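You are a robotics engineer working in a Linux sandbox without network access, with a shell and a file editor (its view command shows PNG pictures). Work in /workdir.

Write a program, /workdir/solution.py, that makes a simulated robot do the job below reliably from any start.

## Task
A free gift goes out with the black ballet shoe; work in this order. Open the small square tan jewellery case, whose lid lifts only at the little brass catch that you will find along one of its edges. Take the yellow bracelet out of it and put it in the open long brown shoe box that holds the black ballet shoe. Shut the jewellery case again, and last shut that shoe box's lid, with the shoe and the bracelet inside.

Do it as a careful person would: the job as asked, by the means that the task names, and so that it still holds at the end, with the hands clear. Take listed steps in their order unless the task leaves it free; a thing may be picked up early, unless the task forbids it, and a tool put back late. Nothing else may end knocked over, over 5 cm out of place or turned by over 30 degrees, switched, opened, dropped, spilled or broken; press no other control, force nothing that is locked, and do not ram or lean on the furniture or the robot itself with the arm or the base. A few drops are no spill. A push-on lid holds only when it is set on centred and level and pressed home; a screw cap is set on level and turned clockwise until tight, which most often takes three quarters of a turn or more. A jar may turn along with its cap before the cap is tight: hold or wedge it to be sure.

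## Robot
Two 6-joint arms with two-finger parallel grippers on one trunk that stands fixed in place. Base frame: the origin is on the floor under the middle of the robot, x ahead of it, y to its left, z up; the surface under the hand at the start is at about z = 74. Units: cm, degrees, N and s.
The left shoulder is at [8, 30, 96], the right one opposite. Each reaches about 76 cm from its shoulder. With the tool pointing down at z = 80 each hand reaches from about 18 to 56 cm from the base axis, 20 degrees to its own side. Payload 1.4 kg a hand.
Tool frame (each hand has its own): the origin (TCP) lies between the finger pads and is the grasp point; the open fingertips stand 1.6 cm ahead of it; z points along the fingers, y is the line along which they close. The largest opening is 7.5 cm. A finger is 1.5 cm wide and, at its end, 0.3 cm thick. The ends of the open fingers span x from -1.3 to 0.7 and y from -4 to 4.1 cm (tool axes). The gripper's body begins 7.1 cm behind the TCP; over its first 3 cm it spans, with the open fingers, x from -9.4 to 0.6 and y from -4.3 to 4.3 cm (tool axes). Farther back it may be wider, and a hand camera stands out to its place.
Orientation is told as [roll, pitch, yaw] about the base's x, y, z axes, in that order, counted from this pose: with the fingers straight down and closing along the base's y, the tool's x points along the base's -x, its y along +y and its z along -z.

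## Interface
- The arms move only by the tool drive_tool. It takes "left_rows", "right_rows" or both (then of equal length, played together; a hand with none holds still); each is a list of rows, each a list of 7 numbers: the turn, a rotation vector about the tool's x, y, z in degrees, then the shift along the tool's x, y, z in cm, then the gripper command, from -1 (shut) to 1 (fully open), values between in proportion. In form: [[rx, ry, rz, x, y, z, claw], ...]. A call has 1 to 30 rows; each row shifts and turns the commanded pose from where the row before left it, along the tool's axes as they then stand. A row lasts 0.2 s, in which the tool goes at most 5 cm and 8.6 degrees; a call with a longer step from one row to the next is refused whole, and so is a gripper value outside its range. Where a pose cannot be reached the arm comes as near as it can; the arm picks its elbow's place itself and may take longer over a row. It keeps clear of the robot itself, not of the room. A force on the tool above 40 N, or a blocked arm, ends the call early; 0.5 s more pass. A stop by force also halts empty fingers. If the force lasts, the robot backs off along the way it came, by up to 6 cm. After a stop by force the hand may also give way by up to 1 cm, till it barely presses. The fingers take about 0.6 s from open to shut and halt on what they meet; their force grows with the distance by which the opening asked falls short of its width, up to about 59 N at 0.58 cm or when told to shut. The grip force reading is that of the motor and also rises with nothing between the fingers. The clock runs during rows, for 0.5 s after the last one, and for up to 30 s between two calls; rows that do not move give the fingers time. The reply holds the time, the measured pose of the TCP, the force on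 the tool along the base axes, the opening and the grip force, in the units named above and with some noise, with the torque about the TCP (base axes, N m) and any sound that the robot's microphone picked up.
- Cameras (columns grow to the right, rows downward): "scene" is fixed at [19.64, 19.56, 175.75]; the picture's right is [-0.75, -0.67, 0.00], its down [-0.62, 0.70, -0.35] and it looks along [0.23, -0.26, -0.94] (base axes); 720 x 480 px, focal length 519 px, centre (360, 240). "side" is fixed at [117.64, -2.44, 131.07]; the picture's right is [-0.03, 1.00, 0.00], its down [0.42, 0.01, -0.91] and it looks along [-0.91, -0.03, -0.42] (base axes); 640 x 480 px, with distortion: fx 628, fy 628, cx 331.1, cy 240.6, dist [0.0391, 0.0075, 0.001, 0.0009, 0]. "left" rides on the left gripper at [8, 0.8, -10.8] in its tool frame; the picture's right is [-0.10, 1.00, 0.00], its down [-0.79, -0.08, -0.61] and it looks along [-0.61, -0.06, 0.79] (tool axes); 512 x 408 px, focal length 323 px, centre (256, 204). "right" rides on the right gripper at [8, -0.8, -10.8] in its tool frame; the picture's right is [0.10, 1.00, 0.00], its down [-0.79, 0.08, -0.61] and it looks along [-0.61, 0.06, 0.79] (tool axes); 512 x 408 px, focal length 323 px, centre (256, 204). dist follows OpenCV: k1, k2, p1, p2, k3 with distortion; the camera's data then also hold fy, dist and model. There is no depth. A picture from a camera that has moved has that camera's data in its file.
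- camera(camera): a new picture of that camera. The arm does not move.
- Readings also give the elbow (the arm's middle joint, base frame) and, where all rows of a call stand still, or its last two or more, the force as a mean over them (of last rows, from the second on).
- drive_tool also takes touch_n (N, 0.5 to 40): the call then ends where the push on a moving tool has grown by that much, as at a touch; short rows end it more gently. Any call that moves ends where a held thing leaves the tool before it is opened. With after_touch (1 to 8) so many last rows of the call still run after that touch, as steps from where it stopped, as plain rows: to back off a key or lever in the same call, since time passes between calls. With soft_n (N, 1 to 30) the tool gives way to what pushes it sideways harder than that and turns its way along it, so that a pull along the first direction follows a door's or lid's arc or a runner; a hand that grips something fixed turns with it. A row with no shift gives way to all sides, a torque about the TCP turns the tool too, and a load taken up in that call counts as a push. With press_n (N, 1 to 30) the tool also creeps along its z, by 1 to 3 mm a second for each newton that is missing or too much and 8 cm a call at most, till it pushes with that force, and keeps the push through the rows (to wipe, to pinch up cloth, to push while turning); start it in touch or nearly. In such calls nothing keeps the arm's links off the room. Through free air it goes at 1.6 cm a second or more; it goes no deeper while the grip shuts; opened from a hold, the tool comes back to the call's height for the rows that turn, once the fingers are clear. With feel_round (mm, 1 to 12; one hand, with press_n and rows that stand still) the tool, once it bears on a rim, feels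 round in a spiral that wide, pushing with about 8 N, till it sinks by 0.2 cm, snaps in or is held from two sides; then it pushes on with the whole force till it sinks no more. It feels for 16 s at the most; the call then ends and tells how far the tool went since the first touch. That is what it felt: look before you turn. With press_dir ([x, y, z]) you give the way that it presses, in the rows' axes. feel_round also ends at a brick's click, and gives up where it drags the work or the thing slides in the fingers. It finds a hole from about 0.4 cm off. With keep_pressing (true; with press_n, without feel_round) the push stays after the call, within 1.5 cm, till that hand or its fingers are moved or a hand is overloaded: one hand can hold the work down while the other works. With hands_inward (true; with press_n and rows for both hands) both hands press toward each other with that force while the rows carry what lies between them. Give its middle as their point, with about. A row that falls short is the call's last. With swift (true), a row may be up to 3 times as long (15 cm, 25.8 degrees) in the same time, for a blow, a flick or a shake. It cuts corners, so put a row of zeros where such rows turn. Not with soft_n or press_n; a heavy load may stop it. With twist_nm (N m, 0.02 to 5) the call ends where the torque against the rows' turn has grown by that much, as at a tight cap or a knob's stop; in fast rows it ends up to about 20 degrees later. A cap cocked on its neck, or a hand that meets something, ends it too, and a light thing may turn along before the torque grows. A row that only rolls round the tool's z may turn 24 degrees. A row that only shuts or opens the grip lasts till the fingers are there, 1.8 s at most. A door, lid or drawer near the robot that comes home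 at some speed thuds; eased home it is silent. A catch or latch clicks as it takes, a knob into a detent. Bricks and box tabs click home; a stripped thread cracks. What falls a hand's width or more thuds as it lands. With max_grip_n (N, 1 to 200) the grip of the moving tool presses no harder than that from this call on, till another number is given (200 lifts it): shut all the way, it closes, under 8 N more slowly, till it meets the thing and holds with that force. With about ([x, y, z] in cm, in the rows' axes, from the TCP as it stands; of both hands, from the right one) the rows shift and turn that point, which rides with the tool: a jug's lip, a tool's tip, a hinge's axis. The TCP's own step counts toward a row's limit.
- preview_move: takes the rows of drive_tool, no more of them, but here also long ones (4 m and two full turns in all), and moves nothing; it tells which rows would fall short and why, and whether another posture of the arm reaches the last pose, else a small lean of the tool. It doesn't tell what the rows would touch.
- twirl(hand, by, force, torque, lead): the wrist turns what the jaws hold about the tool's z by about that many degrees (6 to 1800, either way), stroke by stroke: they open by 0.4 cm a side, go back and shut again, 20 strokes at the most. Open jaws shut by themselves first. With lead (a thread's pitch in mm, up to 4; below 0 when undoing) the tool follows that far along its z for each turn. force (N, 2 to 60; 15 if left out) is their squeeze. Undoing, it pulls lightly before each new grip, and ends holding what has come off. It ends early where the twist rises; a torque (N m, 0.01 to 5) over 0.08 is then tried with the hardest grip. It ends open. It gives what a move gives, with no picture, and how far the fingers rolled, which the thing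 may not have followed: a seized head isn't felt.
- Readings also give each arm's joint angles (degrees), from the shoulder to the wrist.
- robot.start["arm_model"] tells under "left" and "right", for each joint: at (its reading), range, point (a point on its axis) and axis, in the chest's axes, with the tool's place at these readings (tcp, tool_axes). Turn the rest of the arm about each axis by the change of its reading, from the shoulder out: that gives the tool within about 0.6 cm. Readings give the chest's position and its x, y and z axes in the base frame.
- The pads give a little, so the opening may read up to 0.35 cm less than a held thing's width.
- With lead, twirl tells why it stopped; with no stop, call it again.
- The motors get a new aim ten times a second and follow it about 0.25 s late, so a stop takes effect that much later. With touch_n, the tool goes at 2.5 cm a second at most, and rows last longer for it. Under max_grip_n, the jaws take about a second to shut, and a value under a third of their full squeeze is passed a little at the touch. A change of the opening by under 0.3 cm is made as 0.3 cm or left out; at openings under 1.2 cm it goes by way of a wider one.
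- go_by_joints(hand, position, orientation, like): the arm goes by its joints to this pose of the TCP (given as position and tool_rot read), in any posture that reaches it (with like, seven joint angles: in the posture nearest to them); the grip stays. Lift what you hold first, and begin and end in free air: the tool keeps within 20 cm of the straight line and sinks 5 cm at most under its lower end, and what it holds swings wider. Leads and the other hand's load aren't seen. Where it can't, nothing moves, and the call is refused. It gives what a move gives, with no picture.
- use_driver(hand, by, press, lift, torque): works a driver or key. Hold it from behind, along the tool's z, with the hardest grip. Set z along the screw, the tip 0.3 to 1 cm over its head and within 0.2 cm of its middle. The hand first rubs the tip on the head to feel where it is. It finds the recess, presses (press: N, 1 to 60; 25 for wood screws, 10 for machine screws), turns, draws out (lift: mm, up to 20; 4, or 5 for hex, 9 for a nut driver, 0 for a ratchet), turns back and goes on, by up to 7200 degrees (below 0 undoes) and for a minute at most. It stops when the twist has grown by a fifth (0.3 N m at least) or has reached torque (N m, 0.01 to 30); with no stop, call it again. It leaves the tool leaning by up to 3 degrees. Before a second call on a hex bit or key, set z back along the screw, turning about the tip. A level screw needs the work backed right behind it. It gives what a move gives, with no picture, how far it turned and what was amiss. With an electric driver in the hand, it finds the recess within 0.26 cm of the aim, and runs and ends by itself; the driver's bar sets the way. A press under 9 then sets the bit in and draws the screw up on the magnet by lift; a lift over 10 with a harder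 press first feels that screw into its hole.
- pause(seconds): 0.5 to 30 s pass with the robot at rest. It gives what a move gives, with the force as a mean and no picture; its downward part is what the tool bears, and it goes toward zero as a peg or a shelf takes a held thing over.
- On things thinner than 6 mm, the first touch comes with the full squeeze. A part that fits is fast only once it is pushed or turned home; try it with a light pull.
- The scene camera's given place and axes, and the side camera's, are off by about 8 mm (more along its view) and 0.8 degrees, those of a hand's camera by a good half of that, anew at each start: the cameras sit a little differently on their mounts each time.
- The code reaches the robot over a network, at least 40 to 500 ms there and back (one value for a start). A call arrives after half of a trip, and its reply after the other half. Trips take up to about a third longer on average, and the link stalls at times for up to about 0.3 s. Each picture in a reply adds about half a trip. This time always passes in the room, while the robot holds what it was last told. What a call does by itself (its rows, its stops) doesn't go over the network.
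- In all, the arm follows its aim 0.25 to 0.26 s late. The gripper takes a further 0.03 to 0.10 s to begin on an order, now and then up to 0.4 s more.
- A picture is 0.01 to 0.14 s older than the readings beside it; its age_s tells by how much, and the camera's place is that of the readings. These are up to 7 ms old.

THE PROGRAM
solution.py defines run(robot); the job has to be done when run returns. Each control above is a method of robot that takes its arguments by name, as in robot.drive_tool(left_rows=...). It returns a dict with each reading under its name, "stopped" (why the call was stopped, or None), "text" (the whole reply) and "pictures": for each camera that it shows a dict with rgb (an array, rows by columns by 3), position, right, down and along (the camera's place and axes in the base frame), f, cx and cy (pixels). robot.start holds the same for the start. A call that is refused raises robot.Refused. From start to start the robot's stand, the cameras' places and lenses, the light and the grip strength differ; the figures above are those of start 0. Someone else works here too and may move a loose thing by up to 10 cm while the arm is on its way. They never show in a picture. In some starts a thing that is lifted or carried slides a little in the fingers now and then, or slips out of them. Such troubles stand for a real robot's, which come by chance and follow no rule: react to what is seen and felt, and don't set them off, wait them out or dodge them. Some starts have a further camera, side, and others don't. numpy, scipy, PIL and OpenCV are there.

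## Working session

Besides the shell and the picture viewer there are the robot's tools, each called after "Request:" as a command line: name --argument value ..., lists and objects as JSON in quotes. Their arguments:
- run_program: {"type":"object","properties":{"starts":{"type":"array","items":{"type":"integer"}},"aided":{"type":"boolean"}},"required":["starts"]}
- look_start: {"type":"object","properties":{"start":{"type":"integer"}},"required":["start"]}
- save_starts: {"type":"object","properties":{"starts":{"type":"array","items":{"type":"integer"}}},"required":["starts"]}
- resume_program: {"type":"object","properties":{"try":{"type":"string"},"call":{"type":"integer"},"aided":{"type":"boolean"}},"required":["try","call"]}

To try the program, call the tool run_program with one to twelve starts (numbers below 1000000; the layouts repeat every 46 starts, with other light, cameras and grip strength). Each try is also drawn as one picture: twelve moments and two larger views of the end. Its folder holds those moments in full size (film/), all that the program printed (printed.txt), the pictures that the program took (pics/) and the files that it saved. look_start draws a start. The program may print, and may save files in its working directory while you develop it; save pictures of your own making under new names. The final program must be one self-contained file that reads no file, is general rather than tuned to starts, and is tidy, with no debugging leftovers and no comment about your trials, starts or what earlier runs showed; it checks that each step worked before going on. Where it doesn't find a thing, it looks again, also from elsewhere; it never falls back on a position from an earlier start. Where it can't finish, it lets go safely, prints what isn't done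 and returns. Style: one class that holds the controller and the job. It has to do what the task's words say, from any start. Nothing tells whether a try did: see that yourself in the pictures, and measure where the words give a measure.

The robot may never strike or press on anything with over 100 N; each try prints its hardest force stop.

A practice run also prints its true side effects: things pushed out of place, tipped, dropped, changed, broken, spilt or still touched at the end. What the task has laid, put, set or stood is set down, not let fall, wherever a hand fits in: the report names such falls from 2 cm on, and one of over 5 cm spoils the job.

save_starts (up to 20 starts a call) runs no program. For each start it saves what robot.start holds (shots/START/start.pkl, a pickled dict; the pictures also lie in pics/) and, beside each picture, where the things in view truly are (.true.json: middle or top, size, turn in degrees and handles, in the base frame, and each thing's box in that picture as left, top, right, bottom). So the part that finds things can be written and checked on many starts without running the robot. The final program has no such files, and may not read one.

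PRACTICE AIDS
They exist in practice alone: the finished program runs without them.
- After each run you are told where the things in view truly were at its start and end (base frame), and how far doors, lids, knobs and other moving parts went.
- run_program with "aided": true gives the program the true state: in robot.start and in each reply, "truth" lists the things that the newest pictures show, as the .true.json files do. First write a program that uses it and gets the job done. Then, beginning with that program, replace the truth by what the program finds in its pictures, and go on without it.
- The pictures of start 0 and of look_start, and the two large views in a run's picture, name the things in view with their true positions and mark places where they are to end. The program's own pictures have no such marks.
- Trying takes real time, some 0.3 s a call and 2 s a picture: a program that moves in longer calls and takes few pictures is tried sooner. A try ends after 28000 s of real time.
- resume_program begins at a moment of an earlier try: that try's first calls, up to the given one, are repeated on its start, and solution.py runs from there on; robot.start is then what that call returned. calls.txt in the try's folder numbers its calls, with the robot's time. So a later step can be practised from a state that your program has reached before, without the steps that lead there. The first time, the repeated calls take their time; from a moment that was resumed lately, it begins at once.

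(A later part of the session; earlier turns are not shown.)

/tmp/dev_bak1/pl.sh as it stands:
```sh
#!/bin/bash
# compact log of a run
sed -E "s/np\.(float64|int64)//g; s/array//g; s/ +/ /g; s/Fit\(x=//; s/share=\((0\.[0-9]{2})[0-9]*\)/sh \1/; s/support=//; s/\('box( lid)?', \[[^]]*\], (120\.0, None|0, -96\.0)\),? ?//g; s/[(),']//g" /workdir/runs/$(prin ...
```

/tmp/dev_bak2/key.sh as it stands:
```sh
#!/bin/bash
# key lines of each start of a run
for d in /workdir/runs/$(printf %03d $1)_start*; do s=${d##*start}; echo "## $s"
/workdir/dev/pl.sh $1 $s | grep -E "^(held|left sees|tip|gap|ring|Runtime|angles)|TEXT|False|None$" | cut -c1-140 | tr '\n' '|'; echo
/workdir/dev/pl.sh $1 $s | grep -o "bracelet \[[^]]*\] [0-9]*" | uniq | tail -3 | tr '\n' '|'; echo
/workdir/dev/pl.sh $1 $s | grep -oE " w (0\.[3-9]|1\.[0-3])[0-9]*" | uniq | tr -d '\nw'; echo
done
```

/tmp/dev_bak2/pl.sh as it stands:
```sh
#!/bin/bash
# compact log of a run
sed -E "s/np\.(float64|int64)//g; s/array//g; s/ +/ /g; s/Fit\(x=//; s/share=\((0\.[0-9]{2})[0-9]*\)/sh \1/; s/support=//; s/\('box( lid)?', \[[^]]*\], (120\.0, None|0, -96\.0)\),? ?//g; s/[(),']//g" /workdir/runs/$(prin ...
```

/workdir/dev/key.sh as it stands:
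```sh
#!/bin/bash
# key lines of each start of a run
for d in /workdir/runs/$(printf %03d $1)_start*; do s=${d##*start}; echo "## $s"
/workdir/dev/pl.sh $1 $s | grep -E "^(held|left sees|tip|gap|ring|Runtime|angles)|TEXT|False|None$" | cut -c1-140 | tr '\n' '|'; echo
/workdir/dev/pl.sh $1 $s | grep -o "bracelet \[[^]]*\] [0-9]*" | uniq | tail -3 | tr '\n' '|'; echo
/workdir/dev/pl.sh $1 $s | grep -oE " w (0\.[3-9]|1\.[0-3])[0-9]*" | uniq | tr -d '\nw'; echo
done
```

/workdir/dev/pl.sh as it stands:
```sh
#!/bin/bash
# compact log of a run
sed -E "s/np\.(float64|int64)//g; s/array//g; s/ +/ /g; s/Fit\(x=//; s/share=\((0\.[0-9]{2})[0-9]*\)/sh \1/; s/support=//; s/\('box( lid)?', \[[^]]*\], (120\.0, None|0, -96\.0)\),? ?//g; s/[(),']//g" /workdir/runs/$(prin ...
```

Request:
run_program --starts '[8,9,12,13,14,15,16,17,18,19]' --aided true

```text
start 8: the program ran to its end; ended at 181 s after 105 calls; force stops 0; side effects: none; picture: runs/013_start8/film.png
truly, at the start (base frame, cm): jewelry case lid middle [53.0, -25.1, 78.0], turned to -0.0 degrees (shut 0.0, open 100.0); long shoe box top [46.9, 11.2, 74.3], turned -96.0 degrees; long shoe box lid middle [46.0, 1.4, 90.6], turned to 120.0 degrees (shut 0.0, open 150.0); slide sandal middle [49.9, 25.4, 87.5], turned -91.0 degrees; jewelry case middle [53.0, -25.0, 75.4], turned 0.0 degrees; narrow shoe box lid middle [52.3, 25.6, 84.2], turned to -0.0 degrees (shut 0.0, open 150.0); narrow shoe box middle [52.3, 24.9, 79.1], turned -93.0 degrees; sneaker middle [54.3, 39.9, 92.8], turned -87.0 degrees; long shoe box middle [46.1, 11.3, 79.1], turned -96.0 degrees; ballet shoe middle [46.9, 10.9, 77.4], turned -90.0 degrees; small carton lid middle [55.8, 43.2, 86.8], turned to -0.0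 degrees (shut 0.0, open 150.0); small carton middle [55.8, 44.0, 80.3], turned -89.0 degrees; UV shoe sanitizer start key middle [69.4, -52.0, 79.6], slid to -0.0 (shut 0.0, open 0.5); ballet shoe middle [62.0, 52.6, 90.9], turned -88.0 degrees
truly, at the end (base frame, cm): jewelry case lid middle [53.4, -24.4, 78.0], turned to -0.0 degrees (shut 0.0, open 100.0); long shoe box top [46.9, 11.2, 74.3], turned -96.0 degrees; long shoe box lid middle [47.0, 11.9, 84.3], turned to -0.0 degrees (shut 0.0, open 150.0); jewelry case middle [53.4, -24.3, 75.4], turned 1.0 degrees; slide sandal middle [49.9, 25.4, 87.5], turned -91.0 degrees; long shoe box middle [46.1, 11.3, 79.1], turned -96.0 degrees; UV shoe sanitizer start key middle [69.4, -52.0, 79.6], slid to -0.0 (shut 0.0, open 0.5); ballet shoe middle [46.9, 10.9, 77.4], turned -90.0 degrees; narrow shoe box lid middle [52.3, 25.6, 84.2], turned to -0.0 degrees (shut 0.0, open 150.0); narrow shoe box middle [52.3, 24.9, 79.1], turned -93.0 degrees; wash dish middle [85.0, -27.0, 76.3], turned -90.0 degrees; UV shoe sanitizer middle [88.2, -46.0, 81.7], turned -90.0 degrees; sneaker middle [54.3, 39.9, 92.8], turned -87.0 degrees; worn shoe box lid middle [78.0, 0.2, 84.2], turned to -0.0 degrees (shut 0.0, open 150.0); jewelled sandal middle [79.2, 2.5, 86.7], turned -96.0 degrees; UV shoe sanitizer lid middle [91.8, -46.0, 90.4], turned to -0.0 degrees (shut 0.0, open 105.0)
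truly, parts that move: jewelry case lid turns from 0 (shut) to 100 (open) degrees: -0 at the start, -0 to 86.5 on the way, -0 at the end; long shoe box lid turns from 0 (shut) to 150 (open) degrees: 120 at the start, -0 to 120.1 on the way, -0 at the end; narrow shoe box lid turns from 0 (shut) to 150 (open) degrees: -0 at the start, -0 to -0 on the way, -0 at the end; small carton lid turns from 0 (shut) to 150 (open) degrees: -0 at the start, -0 to -0 on the way, -0 at the end; UV shoe sanitizer start key slides from 0 (shut) to 5 (open) mm: -0 at the start, -0 to -0 on the way, -0 at the end; worn shoe box lid turns from 0 (shut) to 150 (open) degrees: -0 at the start, -0 to -0 on the way, -0 at the end; UV shoe sanitizer lid turns from 0 (shut) to 105 (open) degrees: -0 at the start, -0 to -0 on the way, -0 at the end

start 9: the program ran to its end; ended at 170 s after 102 calls; force stops 0; side effects: none; picture: runs/013_start9/film.png
truly, at the start (base frame, cm): jewelry case lid middle [48.0, -20.1, 78.0], turned to -0.0 degrees (shut 0.0, open 100.0); long shoe box top [41.9, 16.2, 74.3], turned -96.0 degrees; long shoe box lid middle [41.0, 6.4, 90.6], turned to 120.0 degrees (shut 0.0, open 150.0); slide sandal middle [44.9, 30.4, 87.5], turned -91.0 degrees; narrow shoe box lid middle [47.3, 30.6, 84.2], turned to -0.0 degrees (shut 0.0, open 150.0); jewelry case middle [48.0, -20.0, 75.4], turned 0.0 degrees; narrow shoe box middle [47.3, 29.9, 79.1], turned -93.0 degrees; long shoe box middle [41.1, 16.3, 79.1], turned -96.0 degrees; ballet shoe middle [41.9, 15.9, 77.4], turned -90.0 degrees; sneaker middle [49.3, 44.9, 92.8], turned -87.0 degrees; small carton lid middle [50.8, 48.2, 86.8], turned to -0.0 degrees (shut 0.0, open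 150.0); small carton middle [50.8, 49.0, 80.3], turned -89.0 degrees; UV shoe sanitizer start key middle [64.4, -47.0, 79.6], slid to -0.0 (shut 0.0, open 0.5); UV shoe sanitizer middle [83.2, -41.0, 81.7], turned -90.0 degrees; wash dish middle [80.0, -22.0, 76.3], turned -90.0 degrees
truly, at the end (base frame, cm): jewelry case lid middle [48.0, -19.9, 78.0], turned to -0.0 degrees (shut 0.0, open 100.0); long shoe box top [41.9, 16.2, 74.3], turned -95.0 degrees; long shoe box lid middle [42.0, 16.9, 84.3], turned to -0.0 degrees (shut 0.0, open 150.0); jewelry case middle [48.0, -19.8, 75.4], turned 0.0 degrees; slide sandal middle [44.9, 30.4, 87.5], turned -91.0 degrees; long shoe box middle [41.1, 16.3, 79.1], turned -95.0 degrees; narrow shoe box lid middle [47.3, 30.6, 84.2], turned to -0.0 degrees (shut 0.0, open 150.0); UV shoe sanitizer start key middle [64.4, -47.0, 79.6], slid to -0.0 (shut 0.0, open 0.5); ballet shoe middle [41.9, 15.9, 77.4], turned -90.0 degrees; narrow shoe box middle [47.3, 29.9, 79.1], turned -93.0 degrees; wash dish middle [80.0, -22.0, 76.3], turned -90.0 degrees; sneaker middle [49.3, 44.9, 92.8], turned -87.0 degrees; UV shoe sanitizer middle [83.2, -41.0, 81.7], turned -90.0 degrees; worn shoe box lid middle [73.0, 5.2, 84.2], turned to -0.0 degrees (shut 0.0, open 150.0); UV shoe sanitizer lid middle [86.8, -41.0, 90.4], turned to -0.0 degrees (shut 0.0, open 105.0); small carton lid middle [50.8, 48.2, 86.8], turned to -0.0 degrees (shut 0.0, open 150.0)
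truly, parts that move: jewelry case lid turns from 0 (shut) to 100 (open) degrees: -0 at the start, -0 to 97.4 on the way, -0 at the end; long shoe box lid turns from 0 (shut) to 150 (open) degrees: 120 at the start, -0 to 120 on the way, -0 at the end; narrow shoe box lid turns from 0 (shut) to 150 (open) degrees: -0 at the start, -0 to -0 on the way, -0 at the end; small carton lid turns from 0 (shut) to 150 (open) degrees: -0 at the start, -0 to -0 on the way, -0 at the end; UV shoe sanitizer start key slides from 0 (shut) to 5 (open) mm: -0 at the start, -0 to -0 on the way, -0 at the end; worn shoe box lid turns from 0 (shut) to 150 (open) degrees: -0 at the start, -0 to -0 on the way, -0 at the end; UV shoe sanitizer lid turns from 0 (shut) to 105 (open) degrees: -0 at the start, -0 to -0 on the way, -0 at the end

start 12: the program ran to its end; ended at 178 s after 103 calls; force stops 0; side effects: none; picture: runs/013_start12/film.png
truly, at the start (base frame, cm): jewelry case lid middle [53.0, -25.1, 78.0], turned to -0.0 degrees (shut 0.0, open 100.0); long shoe box top [46.9, 11.2, 74.3], turned -96.0 degrees; long shoe box lid middle [46.0, 1.4, 90.6], turned to 120.0 degrees (shut 0.0, open 150.0); slide sandal middle [49.9, 25.4, 87.5], turned -91.0 degrees; jewelry case middle [53.0, -25.0, 75.4], turned 0.0 degrees; narrow shoe box lid middle [52.3, 25.6, 84.2], turned to -0.0 degrees (shut 0.0, open 150.0); narrow shoe box middle [52.3, 24.9, 79.1], turned -93.0 degrees; sneaker middle [54.3, 39.9, 92.8], turned -87.0 degrees; long shoe box middle [46.1, 11.3, 79.1], turned -96.0 degrees; ballet shoe middle [46.9, 10.9, 77.4], turned -90.0 degrees; small carton lid middle [55.8, 43.2, 86.8], turned to -0.0 degrees (shut 0.0, open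 150.0); small carton middle [55.8, 44.0, 80.3], turned -89.0 degrees; UV shoe sanitizer start key middle [69.4, -52.0, 79.6], slid to -0.0 (shut 0.0, open 0.5); ballet shoe middle [62.0, 52.6, 90.9], turned -88.0 degrees
truly, at the end (base frame, cm): jewelry case lid middle [52.8, -25.0, 78.0], turned to -0.0 degrees (shut 0.0, open 100.0); long shoe box top [46.9, 11.2, 74.3], turned -95.0 degrees; long shoe box lid middle [47.0, 11.9, 84.3], turned to -0.0 degrees (shut 0.0, open 150.0); jewelry case middle [52.8, -24.9, 75.4], turned 0.0 degrees; slide sandal middle [49.9, 25.4, 87.5], turned -91.0 degrees; long shoe box middle [46.1, 11.3, 79.1], turned -95.0 degrees; narrow shoe box lid middle [52.3, 25.6, 84.2], turned to -0.0 degrees (shut 0.0, open 150.0); ballet shoe middle [46.9, 10.9, 77.4], turned -90.0 degrees; narrow shoe box middle [52.3, 24.9, 79.1], turned -93.0 degrees; wash dish middle [85.0, -27.0, 76.3], turned -90.0 degrees; sneaker middle [54.3, 39.9, 92.8], turned -87.0 degrees; UV shoe sanitizer middle [88.2, -46.0, 81.7], turned -90.0 degrees; worn shoe box lid middle [78.0, 0.2, 84.2], turned to -0.0 degrees (shut 0.0, open 150.0); small carton lid middle [55.8, 43.2, 86.8], turned to -0.0 degrees (shut 0.0, open 150.0); jewelled sandal middle [79.2, 2.5, 86.7], turned -96.0 degrees; UV shoe sanitizer lid middle [91.8, -46.0, 90.4], turned to -0.0 degrees (shut 0.0, open 105.0)
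truly, parts that move: jewelry case lid turns from 0 (shut) to 100 (open) degrees: -0 at the start, -0 to 98.6 on the way, -0 at the end; long shoe box lid turns from 0 (shut) to 150 (open) degrees: 120 at the start, -0 to 120 on the way, -0 at the end; narrow shoe box lid turns from 0 (shut) to 150 (open) degrees: -0 at the start, -0 to -0 on the way, -0 at the end; small carton lid turns from 0 (shut) to 150 (open) degrees: -0 at the start, -0 to -0 on the way, -0 at the end; UV shoe sanitizer start key slides from 0 (shut) to 5 (open) mm: -0 at the start, -0 to -0 on the way, -0 at the end; worn shoe box lid turns from 0 (shut) to 150 (open) degrees: -0 at the start, -0 to -0 on the way, -0 at the end; UV shoe sanitizer lid turns from 0 (shut) to 105 (open) degrees: -0 at the start, -0 to -0 on the way, -0 at the end

start 13: the program ran to its end; ended at 172 s after 108 calls; force stops 0; side effects: bracelet was let fall 2 cm into its place; picture: runs/013_start13/film.png
truly, at the start (base frame, cm): jewelry case lid middle [48.0, -20.1, 78.0], turned to -0.0 degrees (shut 0.0, open 100.0); long shoe box top [41.9, 16.2, 74.3], turned -96.0 degrees; long shoe box lid middle [41.0, 6.4, 90.6], turned to 120.0 degrees (shut 0.0, open 150.0); slide sandal middle [44.9, 30.4, 87.5], turned -91.0 degrees; narrow shoe box lid middle [47.3, 30.6, 84.2], turned to -0.0 degrees (shut 0.0, open 150.0); jewelry case middle [48.0, -20.0, 75.4], turned 0.0 degrees; narrow shoe box middle [47.3, 29.9, 79.1], turned -93.0 degrees; long shoe box middle [41.1, 16.3, 79.1], turned -96.0 degrees; ballet shoe middle [41.9, 15.9, 77.4], turned -90.0 degrees; sneaker middle [49.3, 44.9, 92.8], turned -87.0 degrees; small carton lid middle [50.8, 48.2, 86.8], turned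 to -0.0 degrees (shut 0.0, open 150.0); small carton middle [50.8, 49.0, 80.3], turned -89.0 degrees; UV shoe sanitizer start key middle [64.4, -47.0, 79.6], slid to -0.0 (shut 0.0, open 0.5); UV shoe sanitizer middle [83.2, -41.0, 81.7], turned -90.0 degrees; wash dish middle [80.0, -22.0, 76.3], turned -90.0 degrees
truly, at the end (base frame, cm): jewelry case lid middle [47.8, -19.2, 78.0], turned to -0.0 degrees (shut 0.0, open 100.0); long shoe box lid middle [42.0, 16.9, 84.3], turned to -0.0 degrees (shut 0.0, open 150.0); jewelry case middle [47.8, -19.1, 75.4], turned -1.0 degrees; slide sandal middle [44.9, 30.4, 87.5], turned -91.0 degrees; long shoe box middle [41.1, 16.3, 79.1], turned -95.0 degrees; UV shoe sanitizer start key middle [64.4, -47.0, 79.6], slid to -0.0 (shut 0.0, open 0.5); narrow shoe box lid middle [47.3, 30.6, 84.2], turned to -0.0 degrees (shut 0.0, open 150.0); ballet shoe middle [41.9, 15.9, 77.4], turned -90.0 degrees; narrow shoe box middle [47.3, 29.9, 79.1], turned -93.0 degrees; wash dish middle [80.0, -22.0, 76.3], turned -90.0 degrees; sneaker middle [49.3, 44.9, 92.8], turned -87.0 degrees; UV shoe sanitizer middle [83.2, -41.0, 81.7], turned -90.0 degrees; worn shoe box lid middle [73.0, 5.2, 84.2], turned to -0.0 degrees (shut 0.0, open 150.0); jewelled sandal middle [74.2, 7.5, 86.7], turned -96.0 degrees; UV shoe sanitizer lid middle [86.8, -41.0, 90.4], turned to -0.0 degrees (shut 0.0, open 105.0); small carton lid middle [50.8, 48.2, 86.8], turned to -0.0 degrees (shut 0.0, open 150.0)
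truly, parts that move: jewelry case lid turns from 0 (shut) to 100 (open) degrees: -0 at the start, -0 to 93.3 on the way, -0 at the end; long shoe box lid turns from 0 (shut) to 150 (open) degrees: 120 at the start, -0 to 120 on the way, -0 at the end; narrow shoe box lid turns from 0 (shut) to 150 (open) degrees: -0 at the start, -0 to -0 on the way, -0 at the end; small carton lid turns from 0 (shut) to 150 (open) degrees: -0 at the start, -0 to -0 on the way, -0 at the end; UV shoe sanitizer start key slides from 0 (shut) to 5 (open) mm: -0 at the start, -0 to -0 on the way, -0 at the end; worn shoe box lid turns from 0 (shut) to 150 (open) degrees: -0 at the start, -0 to -0 on the way, -0 at the end; UV shoe sanitizer lid turns from 0 (shut) to 105 (open) degrees: -0 at the start, -0 to -0 on the way, -0 at the end

start 14: the program ran to its end; ended at 218 s after 104 calls; force stops 0; side effects: none; picture: runs/013_start14/film.png
truly, at the start (base frame, cm): jewelry case lid middle [53.0, -15.1, 78.0], turned to -0.0 degrees (shut 0.0, open 100.0); long shoe box top [46.9, 21.2, 74.3], turned -96.0 degrees; long shoe box lid middle [46.0, 11.4, 90.6], turned to 120.0 degrees (shut 0.0, open 150.0); slide sandal middle [49.9, 35.4, 87.5], turned -91.0 degrees; narrow shoe box lid middle [52.3, 35.6, 84.2], turned to -0.0 degrees (shut 0.0, open 150.0); long shoe box middle [46.1, 21.3, 79.1], turned -96.0 degrees; ballet shoe middle [46.9, 20.9, 77.4], turned -90.0 degrees; narrow shoe box middle [52.3, 34.9, 79.1], turned -93.0 degrees; jewelry case middle [53.0, -15.0, 75.4], turned 0.0 degrees; sneaker middle [54.3, 49.9, 92.8], turned -87.0 degrees; small carton lid middle [55.8, 53.2, 86.8], turned to -0.0 degrees (shut 0.0, open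 150.0); small carton middle [55.8, 54.0, 80.3], turned -89.0 degrees; UV shoe sanitizer start key middle [69.4, -42.0, 79.6], slid to -0.0 (shut 0.0, open 0.5); ballet shoe middle [62.0, 62.6, 90.9], turned -88.0 degrees; jewelled sandal middle [79.2, 12.5, 86.7], turned -96.0 degrees; worn shoe box lid middle [78.0, 10.2, 84.2], turned to -0.0 degrees (shut 0.0, open 150.0)
truly, at the end (base frame, cm): jewelry case lid middle [52.9, -14.9, 78.0], turned to -0.0 degrees (shut 0.0, open 100.0); long shoe box lid middle [47.0, 21.9, 84.3], turned to -0.0 degrees (shut 0.0, open 150.0); jewelry case middle [52.9, -14.8, 75.4], turned -1.0 degrees; slide sandal middle [49.9, 35.4, 87.5], turned -91.0 degrees; UV shoe sanitizer start key middle [69.4, -42.0, 79.6], slid to -0.0 (shut 0.0, open 0.5); long shoe box middle [46.1, 21.3, 79.1], turned -95.0 degrees; narrow shoe box lid middle [52.3, 35.6, 84.2], turned to -0.0 degrees (shut 0.0, open 150.0); ballet shoe middle [46.9, 20.9, 77.4], turned -90.0 degrees; narrow shoe box middle [52.3, 34.9, 79.1], turned -93.0 degrees; UV shoe sanitizer middle [88.2, -36.0, 81.7], turned -90.0 degrees; sneaker middle [54.3, 49.9, 92.8], turned -87.0 degrees; UV shoe sanitizer lid middle [91.8, -36.0, 90.4], turned to -0.0 degrees (shut 0.0, open 105.0); worn shoe box lid middle [78.0, 10.2, 84.2], turned to -0.0 degrees (shut 0.0, open 150.0); small carton lid middle [55.8, 53.2, 86.8], turned to -0.0 degrees (shut 0.0, open 150.0); jewelled sandal middle [79.2, 12.5, 86.7], turned -96.0 degrees
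truly, parts that move: jewelry case lid turns from 0 (shut) to 100 (open) degrees: -0 at the start, -0 to 95.9 on the way, -0 at the end; long shoe box lid turns from 0 (shut) to 150 (open) degrees: 120 at the start, -0 to 120.1 on the way, -0 at the end; narrow shoe box lid turns from 0 (shut) to 150 (open) degrees: -0 at the start, -0 to -0 on the way, -0 at the end; small carton lid turns from 0 (shut) to 150 (open) degrees: -0 at the start, -0 to -0 on the way, -0 at the end; UV shoe sanitizer start key slides from 0 (shut) to 5 (open) mm: -0 at the start, -0 to -0 on the way, -0 at the end; worn shoe box lid turns from 0 (shut) to 150 (open) degrees: -0 at the start, -0 to -0 on the way, -0 at the end; UV shoe sanitizer lid turns from 0 (shut) to 105 (open) degrees: -0 at the start, -0 to -0 on the way, -0 at the end

start 15: the program ran to its end; ended at 170 s after 97 calls; force stops 0; side effects: none; picture: runs/013_start15/film.png
truly, at the start (base frame, cm): jewelry case lid middle [53.0, -20.1, 78.0], turned to -0.0 degrees (shut 0.0, open 100.0); long shoe box top [46.9, 16.2, 74.3], turned -96.0 degrees; long shoe box lid middle [46.0, 6.4, 90.6], turned to 120.0 degrees (shut 0.0, open 150.0); slide sandal middle [49.9, 30.4, 87.5], turned -91.0 degrees; narrow shoe box lid middle [52.3, 30.6, 84.2], turned to -0.0 degrees (shut 0.0, open 150.0); narrow shoe box middle [52.3, 29.9, 79.1], turned -93.0 degrees; long shoe box middle [46.1, 16.3, 79.1], turned -96.0 degrees; ballet shoe middle [46.9, 15.9, 77.4], turned -90.0 degrees; jewelry case middle [53.0, -20.0, 75.4], turned 0.0 degrees; sneaker middle [54.3, 44.9, 92.8], turned -87.0 degrees; small carton lid middle [55.8, 48.2, 86.8], turned to -0.0 degrees (shut 0.0, open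 150.0); small carton middle [55.8, 49.0, 80.3], turned -89.0 degrees; ballet shoe middle [62.0, 57.6, 90.9], turned -88.0 degrees; UV shoe sanitizer start key middle [69.4, -47.0, 79.6], slid to -0.0 (shut 0.0, open 0.5); jewelled sandal middle [79.2, 7.5, 86.7], turned -96.0 degrees
truly, at the end (base frame, cm): jewelry case lid middle [53.0, -20.1, 78.0], turned to -0.0 degrees (shut 0.0, open 100.0); long shoe box lid middle [47.0, 16.9, 84.3], turned to -0.0 degrees (shut 0.0, open 150.0); jewelry case middle [53.0, -20.0, 75.4], turned 1.0 degrees; slide sandal middle [49.9, 30.4, 87.5], turned -91.0 degrees; long shoe box middle [46.1, 16.3, 79.1], turned -96.0 degrees; narrow shoe box lid middle [52.3, 30.6, 84.2], turned to -0.0 degrees (shut 0.0, open 150.0); ballet shoe middle [46.9, 15.9, 77.4], turned -90.0 degrees; narrow shoe box middle [52.3, 29.9, 79.1], turned -93.0 degrees; wash dish middle [85.0, -22.0, 76.3], turned -90.0 degrees; UV shoe sanitizer middle [88.2, -41.0, 81.7], turned -90.0 degrees; sneaker middle [54.3, 44.9, 92.8], turned -87.0 degrees; worn shoe box lid middle [78.0, 5.2, 84.2], turned to -0.0 degrees (shut 0.0, open 150.0); UV shoe sanitizer lid middle [91.8, -41.0, 90.4], turned to -0.0 degrees (shut 0.0, open 105.0); small carton lid middle [55.8, 48.2, 86.8], turned to -0.0 degrees (shut 0.0, open 150.0); jewelled sandal middle [79.2, 7.5, 86.7], turned -96.0 degrees; worn shoe box middle [78.8, 7.4, 79.1], turned -96.0 degrees
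truly, parts that move: jewelry case lid turns from 0 (shut) to 100 (open) degrees: -0 at the start, -0 to 92.8 on the way, -0 at the end; long shoe box lid turns from 0 (shut) to 150 (open) degrees: 120 at the start, -0 to 120 on the way, -0 at the end; narrow shoe box lid turns from 0 (shut) to 150 (open) degrees: -0 at the start, -0 to -0 on the way, -0 at the end; small carton lid turns from 0 (shut) to 150 (open) degrees: -0 at the start, -0 to -0 on the way, -0 at the end; UV shoe sanitizer start key slides from 0 (shut) to 5 (open) mm: -0 at the start, -0 to -0 on the way, -0 at the end; worn shoe box lid turns from 0 (shut) to 150 (open) degrees: -0 at the start, -0 to -0 on the way, -0 at the end; UV shoe sanitizer lid turns from 0 (shut) to 105 (open) degrees: -0 at the start, -0 to -0 on the way, -0 at the end

start 16: the program ran to its end; ended at 190 s after 111 calls; force stops 0; side effects: none; picture: runs/013_start16/film.png
truly, at the start (base frame, cm): jewelry case lid middle [53.0, -25.1, 78.0], turned to -0.0 degrees (shut 0.0, open 100.0); long shoe box top [46.9, 11.2, 74.3], turned -96.0 degrees; long shoe box lid middle [46.0, 1.4, 90.6], turned to 120.0 degrees (shut 0.0, open 150.0); slide sandal middle [49.9, 25.4, 87.5], turned -91.0 degrees; jewelry case middle [53.0, -25.0, 75.4], turned 0.0 degrees; narrow shoe box lid middle [52.3, 25.6, 84.2], turned to -0.0 degrees (shut 0.0, open 150.0); narrow shoe box middle [52.3, 24.9, 79.1], turned -93.0 degrees; sneaker middle [54.3, 39.9, 92.8], turned -87.0 degrees; long shoe box middle [46.1, 11.3, 79.1], turned -96.0 degrees; ballet shoe middle [46.9, 10.9, 77.4], turned -90.0 degrees; small carton lid middle [55.8, 43.2, 86.8], turned to -0.0 degrees (shut 0.0, open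 150.0); small carton middle [55.8, 44.0, 80.3], turned -89.0 degrees; UV shoe sanitizer start key middle [69.4, -52.0, 79.6], slid to -0.0 (shut 0.0, open 0.5); ballet shoe middle [62.0, 52.6, 90.9], turned -88.0 degrees
truly, at the end (base frame, cm): jewelry case lid middle [52.8, -24.8, 78.0], turned to -0.0 degrees (shut 0.0, open 100.0); long shoe box lid middle [47.0, 11.9, 84.3], turned to -0.0 degrees (shut 0.0, open 150.0); jewelry case middle [52.8, -24.7, 75.4], turned 0.0 degrees; slide sandal middle [49.9, 25.4, 87.5], turned -91.0 degrees; long shoe box middle [46.1, 11.3, 79.1], turned -96.0 degrees; narrow shoe box lid middle [52.3, 25.6, 84.2], turned to -0.0 degrees (shut 0.0, open 150.0); ballet shoe middle [46.9, 10.9, 77.4], turned -90.0 degrees; UV shoe sanitizer start key middle [69.4, -52.0, 79.6], slid to -0.0 (shut 0.0, open 0.5); narrow shoe box middle [52.3, 24.9, 79.1], turned -93.0 degrees; sneaker middle [54.3, 39.9, 92.8], turned -87.0 degrees; wash dish middle [85.0, -27.0, 76.3], turned -90.0 degrees; UV shoe sanitizer middle [88.2, -46.0, 81.7], turned -90.0 degrees; small carton lid middle [55.8, 43.2, 86.8], turned to -0.0 degrees (shut 0.0, open 150.0); worn shoe box lid middle [78.0, 0.2, 84.2], turned to -0.0 degrees (shut 0.0, open 150.0); jewelled sandal middle [79.2, 2.5, 86.7], turned -96.0 degrees; UV shoe sanitizer lid middle [91.8, -46.0, 90.4], turned to -0.0 degrees (shut 0.0, open 105.0)
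truly, parts that move: jewelry case lid turns from 0 (shut) to 100 (open) degrees: -0 at the start, -0 to 96.8 on the way, -0 at the end; long shoe box lid turns from 0 (shut) to 150 (open) degrees: 120 at the start, -0 to 120.1 on the way, -0 at the end; narrow shoe box lid turns from 0 (shut) to 150 (open) degrees: -0 at the start, -0 to -0 on the way, -0 at the end; small carton lid turns from 0 (shut) to 150 (open) degrees: -0 at the start, -0 to -0 on the way, -0 at the end; UV shoe sanitizer start key slides from 0 (shut) to 5 (open) mm: -0 at the start, -0 to -0 on the way, -0 at the end; worn shoe box lid turns from 0 (shut) to 150 (open) degrees: -0 at the start, -0 to -0 on the way, -0 at the end; UV shoe sanitizer lid turns from 0 (shut) to 105 (open) degrees: -0 at the start, -0 to -0 on the way, -0 at the end

start 17: the program ran to its end; ended at 190 s after 113 calls; force stops 0; side effects: none; picture: runs/013_start17/film.png
truly, at the start (base frame, cm): jewelry case lid middle [48.0, -20.1, 78.0], turned to -0.0 degrees (shut 0.0, open 100.0); long shoe box top [41.9, 16.2, 74.3], turned -96.0 degrees; long shoe box lid middle [41.0, 6.4, 90.6], turned to 120.0 degrees (shut 0.0, open 150.0); slide sandal middle [44.9, 30.4, 87.5], turned -91.0 degrees; narrow shoe box lid middle [47.3, 30.6, 84.2], turned to -0.0 degrees (shut 0.0, open 150.0); jewelry case middle [48.0, -20.0, 75.4], turned 0.0 degrees; narrow shoe box middle [47.3, 29.9, 79.1], turned -93.0 degrees; long shoe box middle [41.1, 16.3, 79.1], turned -96.0 degrees; ballet shoe middle [41.9, 15.9, 77.4], turned -90.0 degrees; sneaker middle [49.3, 44.9, 92.8], turned -87.0 degrees; small carton lid middle [50.8, 48.2, 86.8], turned to -0.0 degrees (shut 0.0, open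 150.0); small carton middle [50.8, 49.0, 80.3], turned -89.0 degrees; UV shoe sanitizer middle [83.2, -41.0, 81.7], turned -90.0 degrees; wash dish middle [80.0, -22.0, 76.3], turned -90.0 degrees
truly, at the end (base frame, cm): jewelry case lid middle [48.3, -20.1, 78.0], turned to -0.0 degrees (shut 0.0, open 100.0); long shoe box lid middle [42.0, 16.9, 84.3], turned to -0.0 degrees (shut 0.0, open 150.0); jewelry case middle [48.3, -20.0, 75.4], turned 0.0 degrees; slide sandal middle [44.9, 30.4, 87.5], turned -91.0 degrees; long shoe box middle [41.1, 16.3, 79.1], turned -95.0 degrees; narrow shoe box lid middle [47.3, 30.6, 84.2], turned to -0.0 degrees (shut 0.0, open 150.0); ballet shoe middle [41.9, 16.0, 77.4], turned -89.0 degrees; narrow shoe box middle [47.3, 29.9, 79.1], turned -93.0 degrees; wash dish middle [80.0, -22.0, 76.3], turned -90.0 degrees; UV shoe sanitizer middle [83.2, -41.0, 81.7], turned -90.0 degrees; sneaker middle [49.3, 44.9, 92.8], turned -87.0 degrees; worn shoe box lid middle [73.0, 5.2, 84.2], turned to -0.0 degrees (shut 0.0, open 150.0); UV shoe sanitizer lid middle [86.8, -41.0, 90.4], turned to -0.0 degrees (shut 0.0, open 105.0); small carton lid middle [50.8, 48.2, 86.8], turned to -0.0 degrees (shut 0.0, open 150.0); jewelled sandal middle [74.2, 7.5, 86.7], turned -96.0 degrees; worn shoe box middle [73.8, 7.4, 79.1], turned -96.0 degrees
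truly, parts that move: jewelry case lid turns from 0 (shut) to 100 (open) degrees: -0 at the start, -0 to 93.3 on the way, -0 at the end; long shoe box lid turns from 0 (shut) to 150 (open) degrees: 120 at the start, -0 to 120.1 on the way, -0 at the end; narrow shoe box lid turns from 0 (shut) to 150 (open) degrees: -0 at the start, -0 to -0 on the way, -0 at the end; small carton lid turns from 0 (shut) to 150 (open) degrees: -0 at the start, -0 to -0 on the way, -0 at the end; worn shoe box lid turns from 0 (shut) to 150 (open) degrees: -0 at the start, -0 to -0 on the way, -0 at the end; UV shoe sanitizer lid turns from 0 (shut) to 105 (open) degrees: -0 at the start, -0 to -0 on the way, -0 at the end; UV shoe sanitizer start key slides from 0 (shut) to 5 (open) mm: -0 at the start, -0 to -0 on the way, -0 at the end

start 18: the program ran to its end; ended at 213 s after 105 calls; force stops 0; side effects: none; picture: runs/013_start18/film.png
truly, at the start (base frame, cm): jewelry case lid middle [53.0, -15.1, 78.0], turned to -0.0 degrees (shut 0.0, open 100.0); long shoe box top [46.9, 21.2, 74.3], turned -96.0 degrees; long shoe box lid middle [46.0, 11.4, 90.6], turned to 120.0 degrees (shut 0.0, open 150.0); slide sandal middle [49.9, 35.4, 87.5], turned -91.0 degrees; narrow shoe box lid middle [52.3, 35.6, 84.2], turned to -0.0 degrees (shut 0.0, open 150.0); long shoe box middle [46.1, 21.3, 79.1], turned -96.0 degrees; ballet shoe middle [46.9, 20.9, 77.4], turned -90.0 degrees; narrow shoe box middle [52.3, 34.9, 79.1], turned -93.0 degrees; jewelry case middle [53.0, -15.0, 75.4], turned 0.0 degrees; sneaker middle [54.3, 49.9, 92.8], turned -87.0 degrees; small carton lid middle [55.8, 53.2, 86.8], turned to -0.0 degrees (shut 0.0, open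 150.0); small carton middle [55.8, 54.0, 80.3], turned -89.0 degrees; jewelled sandal middle [79.2, 12.5, 86.7], turned -96.0 degrees; worn shoe box lid middle [78.0, 10.2, 84.2], turned to -0.0 degrees (shut 0.0, open 150.0); worn shoe box middle [78.8, 12.4, 79.1], turned -96.0 degrees
truly, at the end (base frame, cm): jewelry case lid middle [53.0, -15.2, 78.0], turned to -0.0 degrees (shut 0.0, open 100.0); long shoe box top [46.9, 21.2, 74.3], turned -96.0 degrees; long shoe box lid middle [47.0, 21.9, 84.3], turned to -0.0 degrees (shut 0.0, open 150.0); jewelry case middle [53.0, -15.1, 75.4], turned 1.0 degrees; slide sandal middle [49.9, 35.4, 87.5], turned -91.0 degrees; long shoe box middle [46.1, 21.3, 79.1], turned -96.0 degrees; narrow shoe box lid middle [52.3, 35.6, 84.2], turned to -0.0 degrees (shut 0.0, open 150.0); ballet shoe middle [46.9, 20.9, 77.4], turned -90.0 degrees; narrow shoe box middle [52.3, 34.9, 79.1], turned -93.0 degrees; UV shoe sanitizer middle [88.2, -36.0, 81.7], turned -90.0 degrees; sneaker middle [54.3, 49.9, 92.8], turned -87.0 degrees; UV shoe sanitizer lid middle [91.8, -36.0, 90.4], turned to -0.0 degrees (shut 0.0, open 105.0); small carton lid middle [55.8, 53.2, 86.8], turned to -0.0 degrees (shut 0.0, open 150.0); worn shoe box lid middle [78.0, 10.2, 84.2], turned to -0.0 degrees (shut 0.0, open 150.0); jewelled sandal middle [79.2, 12.5, 86.7], turned -96.0 degrees
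truly, parts that move: jewelry case lid turns from 0 (shut) to 100 (open) degrees: -0 at the start, -0 to 93.9 on the way, -0 at the end; long shoe box lid turns from 0 (shut) to 150 (open) degrees: 120 at the start, -0 to 120.1 on the way, -0 at the end; narrow shoe box lid turns from 0 (shut) to 150 (open) degrees: -0 at the start, -0 to -0 on the way, -0 at the end; small carton lid turns from 0 (shut) to 150 (open) degrees: -0 at the start, -0 to -0 on the way, -0 at the end; worn shoe box lid turns from 0 (shut) to 150 (open) degrees: -0 at the start, -0 to -0 on the way, -0 at the end; UV shoe sanitizer lid turns from 0 (shut) to 105 (open) degrees: -0 at the start, -0 to -0 on the way, -0 at the end; UV shoe sanitizer start key slides from 0 (shut) to 5 (open) mm: -0 at the start, -0 to -0 on the way, -0 at the end

start 19: the program ran to its end; ended at 170 s after 100 calls; force stops 0; side effects: none; picture: runs/013_start19/film.png
truly, at the start (base frame, cm): jewelry case lid middle [53.0, -20.1, 78.0], turned to -0.0 degrees (shut 0.0, open 100.0); long shoe box top [46.9, 16.2, 74.3], turned -96.0 degrees; long shoe box lid middle [46.0, 6.4, 90.6], turned to 120.0 degrees (shut 0.0, open 150.0); slide sandal middle [49.9, 30.4, 87.5], turned -91.0 degrees; narrow shoe box lid middle [52.3, 30.6, 84.2], turned to -0.0 degrees (shut 0.0, open 150.0); narrow shoe box middle [52.3, 29.9, 79.1], turned -93.0 degrees; long shoe box middle [46.1, 16.3, 79.1], turned -96.0 degrees; ballet shoe middle [46.9, 15.9, 77.4], turned -90.0 degrees; jewelry case middle [53.0, -20.0, 75.4], turned 0.0 degrees; sneaker middle [54.3, 44.9, 92.8], turned -87.0 degrees; small carton lid middle [55.8, 48.2, 86.8], turned to -0.0 degrees (shut 0.0, open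 150.0); small carton middle [55.8, 49.0, 80.3], turned -89.0 degrees; UV shoe sanitizer start key middle [69.4, -47.0, 79.6], slid to -0.0 (shut 0.0, open 0.5); jewelled sandal middle [79.2, 7.5, 86.7], turned -96.0 degrees
truly, at the end (base frame, cm): jewelry case lid middle [53.1, -20.1, 78.0], turned to -0.0 degrees (shut 0.0, open 100.0); long shoe box lid middle [47.0, 16.9, 84.3], turned to -0.0 degrees (shut 0.0, open 150.0); jewelry case middle [53.1, -20.0, 75.4], turned 0.0 degrees; slide sandal middle [49.9, 30.4, 87.5], turned -91.0 degrees; long shoe box middle [46.1, 16.3, 79.1], turned -96.0 degrees; UV shoe sanitizer start key middle [69.4, -47.0, 79.6], slid to -0.0 (shut 0.0, open 0.5); ballet shoe middle [46.9, 15.9, 77.4], turned -90.0 degrees; narrow shoe box lid middle [52.3, 30.6, 84.2], turned to -0.0 degrees (shut 0.0, open 150.0); narrow shoe box middle [52.3, 29.9, 79.1], turned -93.0 degrees; wash dish middle [85.0, -22.0, 76.3], turned -90.0 degrees; sneaker middle [54.3, 44.9, 92.8], turned -87.0 degrees; UV shoe sanitizer middle [88.2, -41.0, 81.7], turned -90.0 degrees; worn shoe box lid middle [78.0, 5.2, 84.2], turned to -0.0 degrees (shut 0.0, open 150.0); small carton lid middle [55.8, 48.2, 86.8], turned to -0.0 degrees (shut 0.0, open 150.0); UV shoe sanitizer lid middle [91.8, -41.0, 90.4], turned to -0.0 degrees (shut 0.0, open 105.0); jewelled sandal middle [79.2, 7.5, 86.7], turned -96.0 degrees
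truly, parts that move: jewelry case lid turns from 0 (shut) to 100 (open) degrees: -0 at the start, -0 to 88.7 on the way, -0 at the end; long shoe box lid turns from 0 (shut) to 150 (open) degrees: 120 at the start, -0 to 120.1 on the way, -0 at the end; narrow shoe box lid turns from 0 (shut) to 150 (open) degrees: -0 at the start, -0 to -0 on the way, -0 at the end; small carton lid turns from 0 (shut) to 150 (open) degrees: -0 at the start, -0 to -0 on the way, -0 at the end; UV shoe sanitizer start key slides from 0 (shut) to 5 (open) mm: -0 at the start, -0 to -0 on the way, -0 at the end; UV shoe sanitizer lid turns from 0 (shut) to 105 (open) degrees: -0 at the start, -0 to -0 on the way, -0 at the end; worn shoe box lid turns from 0 (shut) to 150 (open) degrees: -0 at the start, -0 to -0 on the way, -0 at the end
```

```bash
cd /workdir; dev/key.sh 13 | cut -c1-520; dev/pl.sh 13 13 | sed -n '/== set_down/,/== shut_case/p' | grep -v fit_box
```

```text
## 12
gap [-7.5 4. 0.3] [ 47.27 11.19 73.91 175.04 123.53]| TEXT [right hand out of reach approached as far as the arm can: row 8 row 8: joint 4 at its end 1 is at the shoulder; short by 1.0 cm and 5| TEXT [right hand out of reach approached as far as the arm can: row 10 row 10: joint 4 at its end 1 is at the shoulder; short by 0.6 cm and|ring [ 52.84 -24.81 74.53] 0.8055555555555556|ring [ 52.97 -24.85 74.43] 0.835820895522388|held [-0.02 2.92 1.04] [-0.24 -0.02 -0.97] 0.8|angles 5 -45 30|left sees [ 42.55 -7.54 102.02]
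bracelet [52.4 7.2 80.3] 80|bracelet [51.8 7.3 77.5] 81|bracelet [51.8 7.7 77.4] 68|
  0.99  0.97  0.61  0.6
## 13
gap [-7.5 4.05 0.3 ] [ 42.12 15.46 73.96 173.55 122.68]|ring [ 47.36 -19.46 74.51] 0.7638888888888888|ring [ 47.61 -19.46 74.3 ] 0.8484848484848485|held [0.06 2.83 0.99] [-0.26 -0.02 -0.97] 0.7627118644067796|angles 5 -45 30|left sees [ 36.8 -3.11 102.19] [ 38.09 -6.03 103.59] [-0.36 -0.53 0.77] [-0.42 -0.52 0.75] 0.8214285714285714| TEXT [heard: thud]|tip [ 0. -2.89 4.07] [ 0. -3. 4.25]| TEXT [heard: thud]|tip [ 2.86 -4.57 10.59] [ 3. -4.65 10.5 ]|
bracelet [47.4 12.7 80.5] 82|bracelet [48.7 12.5 77.5] 81|bracelet [48.7 12.9 77.4] 71|
  0.98  0.96  0.62  0.6
## 14
gap [-8.5 3.9 0.3] [ 47.27 20.99 73.8 174.42 122.8 ]|ring [ 52.67 -14.67 74.91] 0.7916666666666666|ring [ 52.83 -14.59 74.77] 0.8507462686567164|held [0. 2.91 1.06] [-0.25 -0.01 -0.97] 0.7666666666666667|angles 5 -45 30|left sees [ 42.45 2.46 101.83] [ 42.72 1.99 100.43] [-0.37 -0.52 0.77] [-0.47 -0.44 0.76] 0.7261904761904762|tip [ 0.28 -2.74 4.24] [ 0. -3. 4.25]| TEXT [heard: thud]|tip [ 2.77 -4.7 10.81] [ 3. -4.65 10.5 ]|
bracelet [55.6 16.8 78.4] 79|bracelet [54.8 17.1 77.5] 77|bracelet [54.7 17.4 77.3] 63|
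  1.0  0.96  0.68
## 15
gap [-8. 4. 0.3] [ 47.4 16.56 73.77 174.67 122.59]|ring [ 53.12 -20.18 74.75] 0.8472222222222222|ring [ 53.22 -20.11 74.61] 0.8507462686567164|held [0.06 2.88 0.95] [-0.25 -0.04 -0.97] 0.7796610169491526|angles 5 -45 30|left sees [ 42.54 -1.98 101.93] [ 43.65 -2.5 100.99] [-0.35 -0.55 0.76] [-0.43 -0.51 0.75] 0.9285714285714286| TEXT [heard: thud]|tip [ 0.22 -2.74 4.34] [ 0. -3. 4.25]| TEXT [heard: thud]|tip [ 2.85 -4.47 10.57] [ 3. -4.65 10.5 ]|
bracelet [53.9 11.6 77.9] 79|bracelet [53.2 11.9 77.5] 75|bracelet [53.1 11.7 77.0] 52|
  0.97  0.72
## 16
gap [-8.5 3.9 0.3] [ 47.23 10.77 73.99 174.35 122.96]|ring [ 52.64 -24.68 74.82] 0.75|ring [ 52.88 -24.75 74.68] 0.8507462686567164|held [-0.02 2.93 1.08] [-0.23 -0.03 -0.97] 0.7288135593220338|angles 5 -45 30|left sees [ 42.19 -7.96 102.19] [ 43.25 -8.49 102.47] [-0.38 -0.54 0.75] [-0.48 -0.55 0.68] 0.9880952380952381| TEXT [heard: thud]|tip [-0.01 -2.89 4.16] [ 0. -3. 4.25]| TEXT [heard: thud]|tip [ 2.91 -4.53 10.9 ] [ 3. -4.65 10.5 ]|
bracelet [54.1 6.5 77.9] 78|bracelet [53.9 6.8 77.4] 73|bracelet [54.0 7.1 77.1] 56|
  0.99  0.7
## 17
 -> calibrate False|gap [-8.5 3.9 0.3] [ 42.56 16.49 73.51 174.97 122.39]|ring [ 48.91 -20.29 75.03] 0.8194444444444444|ring [ 49.02 -20.25 74.96] 0.8656716417910447|held [-0.02 2.84 0.86] [-0.21 -0.03 -0.98] 0.8275862068965517|angles 5 -45 30|left sees [ 38.22 -2.12 101.59] [40.01 -3.37 99.11] [-0.39 -0.54 0.74] [-0.49 -0.5 0.71] 0.9285714285714286| TEXT [heard: thud]|tip [-0.11 -2.73 4.17] [ 0. -3. 4.25]| TEXT [heard: thud]|tip [ 2.85 -4.55 11.03] [ 3. -4.65 10.5 ]|
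bracelet [50.3 12.3 77.9] 76|bracelet [49.5 12.5 77.4] 74|bracelet [49.4 12.6 77.3] 64|
  0.96  0.92  0.66  0.63
## 18
gap [-8.5 3.5 0.3] [ 46.36 22.27 74.43 174.44 119.83]|ring [ 53.87 -14.98 74.82] 0.8055555555555556|ring [ 53.69 -14.91 74.66] 0.8656716417910447|held [0. 2.87 0.84] [-0.24 -0.05 -0.97] 0.6949152542372882|angles 5 -45 30|left sees [ 41.59 4.53 102.87] [ 41.96 4.4 101.35] [-0.36 -0.56 0.75] [-0.39 -0.58 0.71] 0.9880952380952381| TEXT [left hand out of reach approached as far as the arm can: row 5 row 5: joint 4 at its end 1 is at the shoulder; short by 0.4 cm and 1.| TEXT [heard: thud]|tip [-0.02 -2.62 4.37] [ 0. -3
bracelet [55.0 16.6 78.3] 76|bracelet [54.9 16.8 77.6] 72|bracelet [54.2 16.7 76.9] 51|
  0.94  0.71
## 19
gap [-8.5 3.9 0.3] [ 47.51 16.3 73.85 174.46 122.57]| TEXT [right hand out of reach approached as far as the arm can: row 11 row 11: joint 4 at its end 1 is at the shoulder; short by 0.5 cm and|ring [ 53.32 -20.41 74.46] 0.7361111111111112|ring [ 53.42 -20.34 74.39] 0.7575757575757576|held [0.06 2.85 0.82] [-0.28 -0.02 -0.96] 0.6896551724137931|angles 5 -45 30|left sees [ 42.57 -2.3 101.95] [ 44.43 -0.56 102.03] [-0.33 -0.53 0.78] [-0.32 -0.6 0.74] 0.47368421052631576| TEXT [heard: thud]|tip [-0.04 -2.72 4.82] [ 0.
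bracelet [55.0 11.0 77.6] 72|bracelet [54.4 11.5 77.3] 64|bracelet [54.3 11.7 76.9] 51|
  0.93  0.7
## 8
gap [-8.5 3.85 0.3 ] [ 47.58 12. 73.87 174.8 122.99]| TEXT [right hand out of reach approached as far as the arm can: row 20 row 20: joint 4 at its end 1 is at the shoulder; short by 0.6 cm and| TEXT [right hand out of reach approached as far as the arm can: row 2 row 2: joint 4 at its end 1 is at the shoulder; short by 1.2 cm and 0| TEXT [right hand out of reach approached as far as the arm can: row 9 row 9: joint 4 at its end 1 is at the shoulder; short by 0.4 cm and 3| TEXT [right hand out of reach approached as
bracelet [54.3 6.5 77.7] 78|bracelet [54.2 6.8 77.6] 73|bracelet [53.4 6.7 76.9] 52|
  0.9  0.86  0.7
## 9
gap [-8. 4. 0.3] [ 42.2 15.67 73.88 175.06 123.47]|ring [ 47.78 -19.82 74.71] 0.7916666666666666|ring [ 47.94 -19.76 74.59] 0.8484848484848485|held [0.1 2.89 1.03] [-0.25 -0.04 -0.97] 0.6666666666666666|angles 5 -45 30|left sees [ 37.51 -3.27 101.94] [ 38.02 -3.97 102.1 ] [-0.35 -0.55 0.76] [-0.42 -0.57 0.71] 0.8571428571428571| TEXT [heard: thud]|tip [ 0.13 -2.71 4.39] [ 0. -3. 4.25]| TEXT [heard: thud]|tip [ 2.83 -4.75 10.75] [ 3. -4.65 10.5 ]|
bracelet [49.4 11.6 78.8] 73|bracelet [48.6 11.9 77.4] 71|bracelet [48.6 11.8 76.9] 51|
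  1.01  0.99  0.67  0.65
== set_down
 #69 t98.5 l [ 37.8 18.4 108.8] err [ 0.3 -0.1 -0.1] 0.9 F [-1. -3. -3.] w 0.6 27.6 
 #70 t102.0 l [48.6 13.3 93.8] err [-0. -0.2 0.3] 0.4 F [-1. 1. 0.] w 0.6 28.4 
 #73 arrive l x3 [48.6 13.17 91.78] err [ 0.04 -0.03 -0.26] w 0.6 True
 VIEW 24 #74 left [case lid [47.8 -12.6 81.8] 93.3 None bracelet [47.9 13.9 91.4] 83 -17.0 case [47.8 -19.1 75.4] 0 -1.0]
 -> track_box True
 #75 arrive l x1 [48.5 13.62 92.16] err [-0.15 -0.04 0.06] w 0.6 True
 #78 arrive l x3 [48.66 12.76 86.8 ] err [0.11 0.05 0.11] w 0.6 True
 VIEW 25 #79 left [case lid [47.8 -12.6 81.8] 93.3 None bracelet [47.9 13.3 86.5] 82 -17.0 case [47.8 -19.1 75.4] 0 -1.0]
 -> track_box True
 #80 arrive l x1 [48.3 12.83 86.54] err [ 0.01 -0. -0.18] w 0.6 True
 #81 t112.4 l [48.2 11.9 80.8] err [0. 0.1 0. ] 0.5 F [-7. 3. 0.] w 0.6 27.7 
 VIEW 26 #82 left [case lid [47.8 -12.6 81.8] 93.3 None bracelet [47.4 12.7 80.5] 82 -17.0 case [47.8 -19.1 75.4] 0 -1.0]
 #83 t114.9 l [48.2 12. 80.8] err [0. 0.1 0. ] 0.1 F [ 0. 1. -0.] w 1.9 0.0 
 VIEW 27 #84 left [case lid [47.8 -12.6 81.8] 93.3 None bracelet [48.7 12.5 77.5] 81 -25.0 case [47.8 -19.1 75.4] 0 -1.0]
 #85 t116.3 l [48.3 12. 83.9] err [ 0.1 -0.3 0.2] 0.5 F [ 1. -0. -2.] w 1.9 0.0 
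 #86 t117.8 l [48.5 14.1 94. ] err [0.1 0.1 0.4] 0.4 F [-8. 1. -3.] w 1.9 0.1 
 #87 t120.2 l [ 27.6 17.6 105.4] err [ 0.1 -0.2 0.1] 0.7 F [4. 1. 1.] w 7.49 0.1 
 VIEW 28 #88 left [case lid [47.8 -12.6 81.8] 93.3 None bracelet [48.7 12.9 77.4] 71 -36.0 case [47.8 -19.1 75.4] 0 -1.0 ]
 -> track_box True
== shut_case
```

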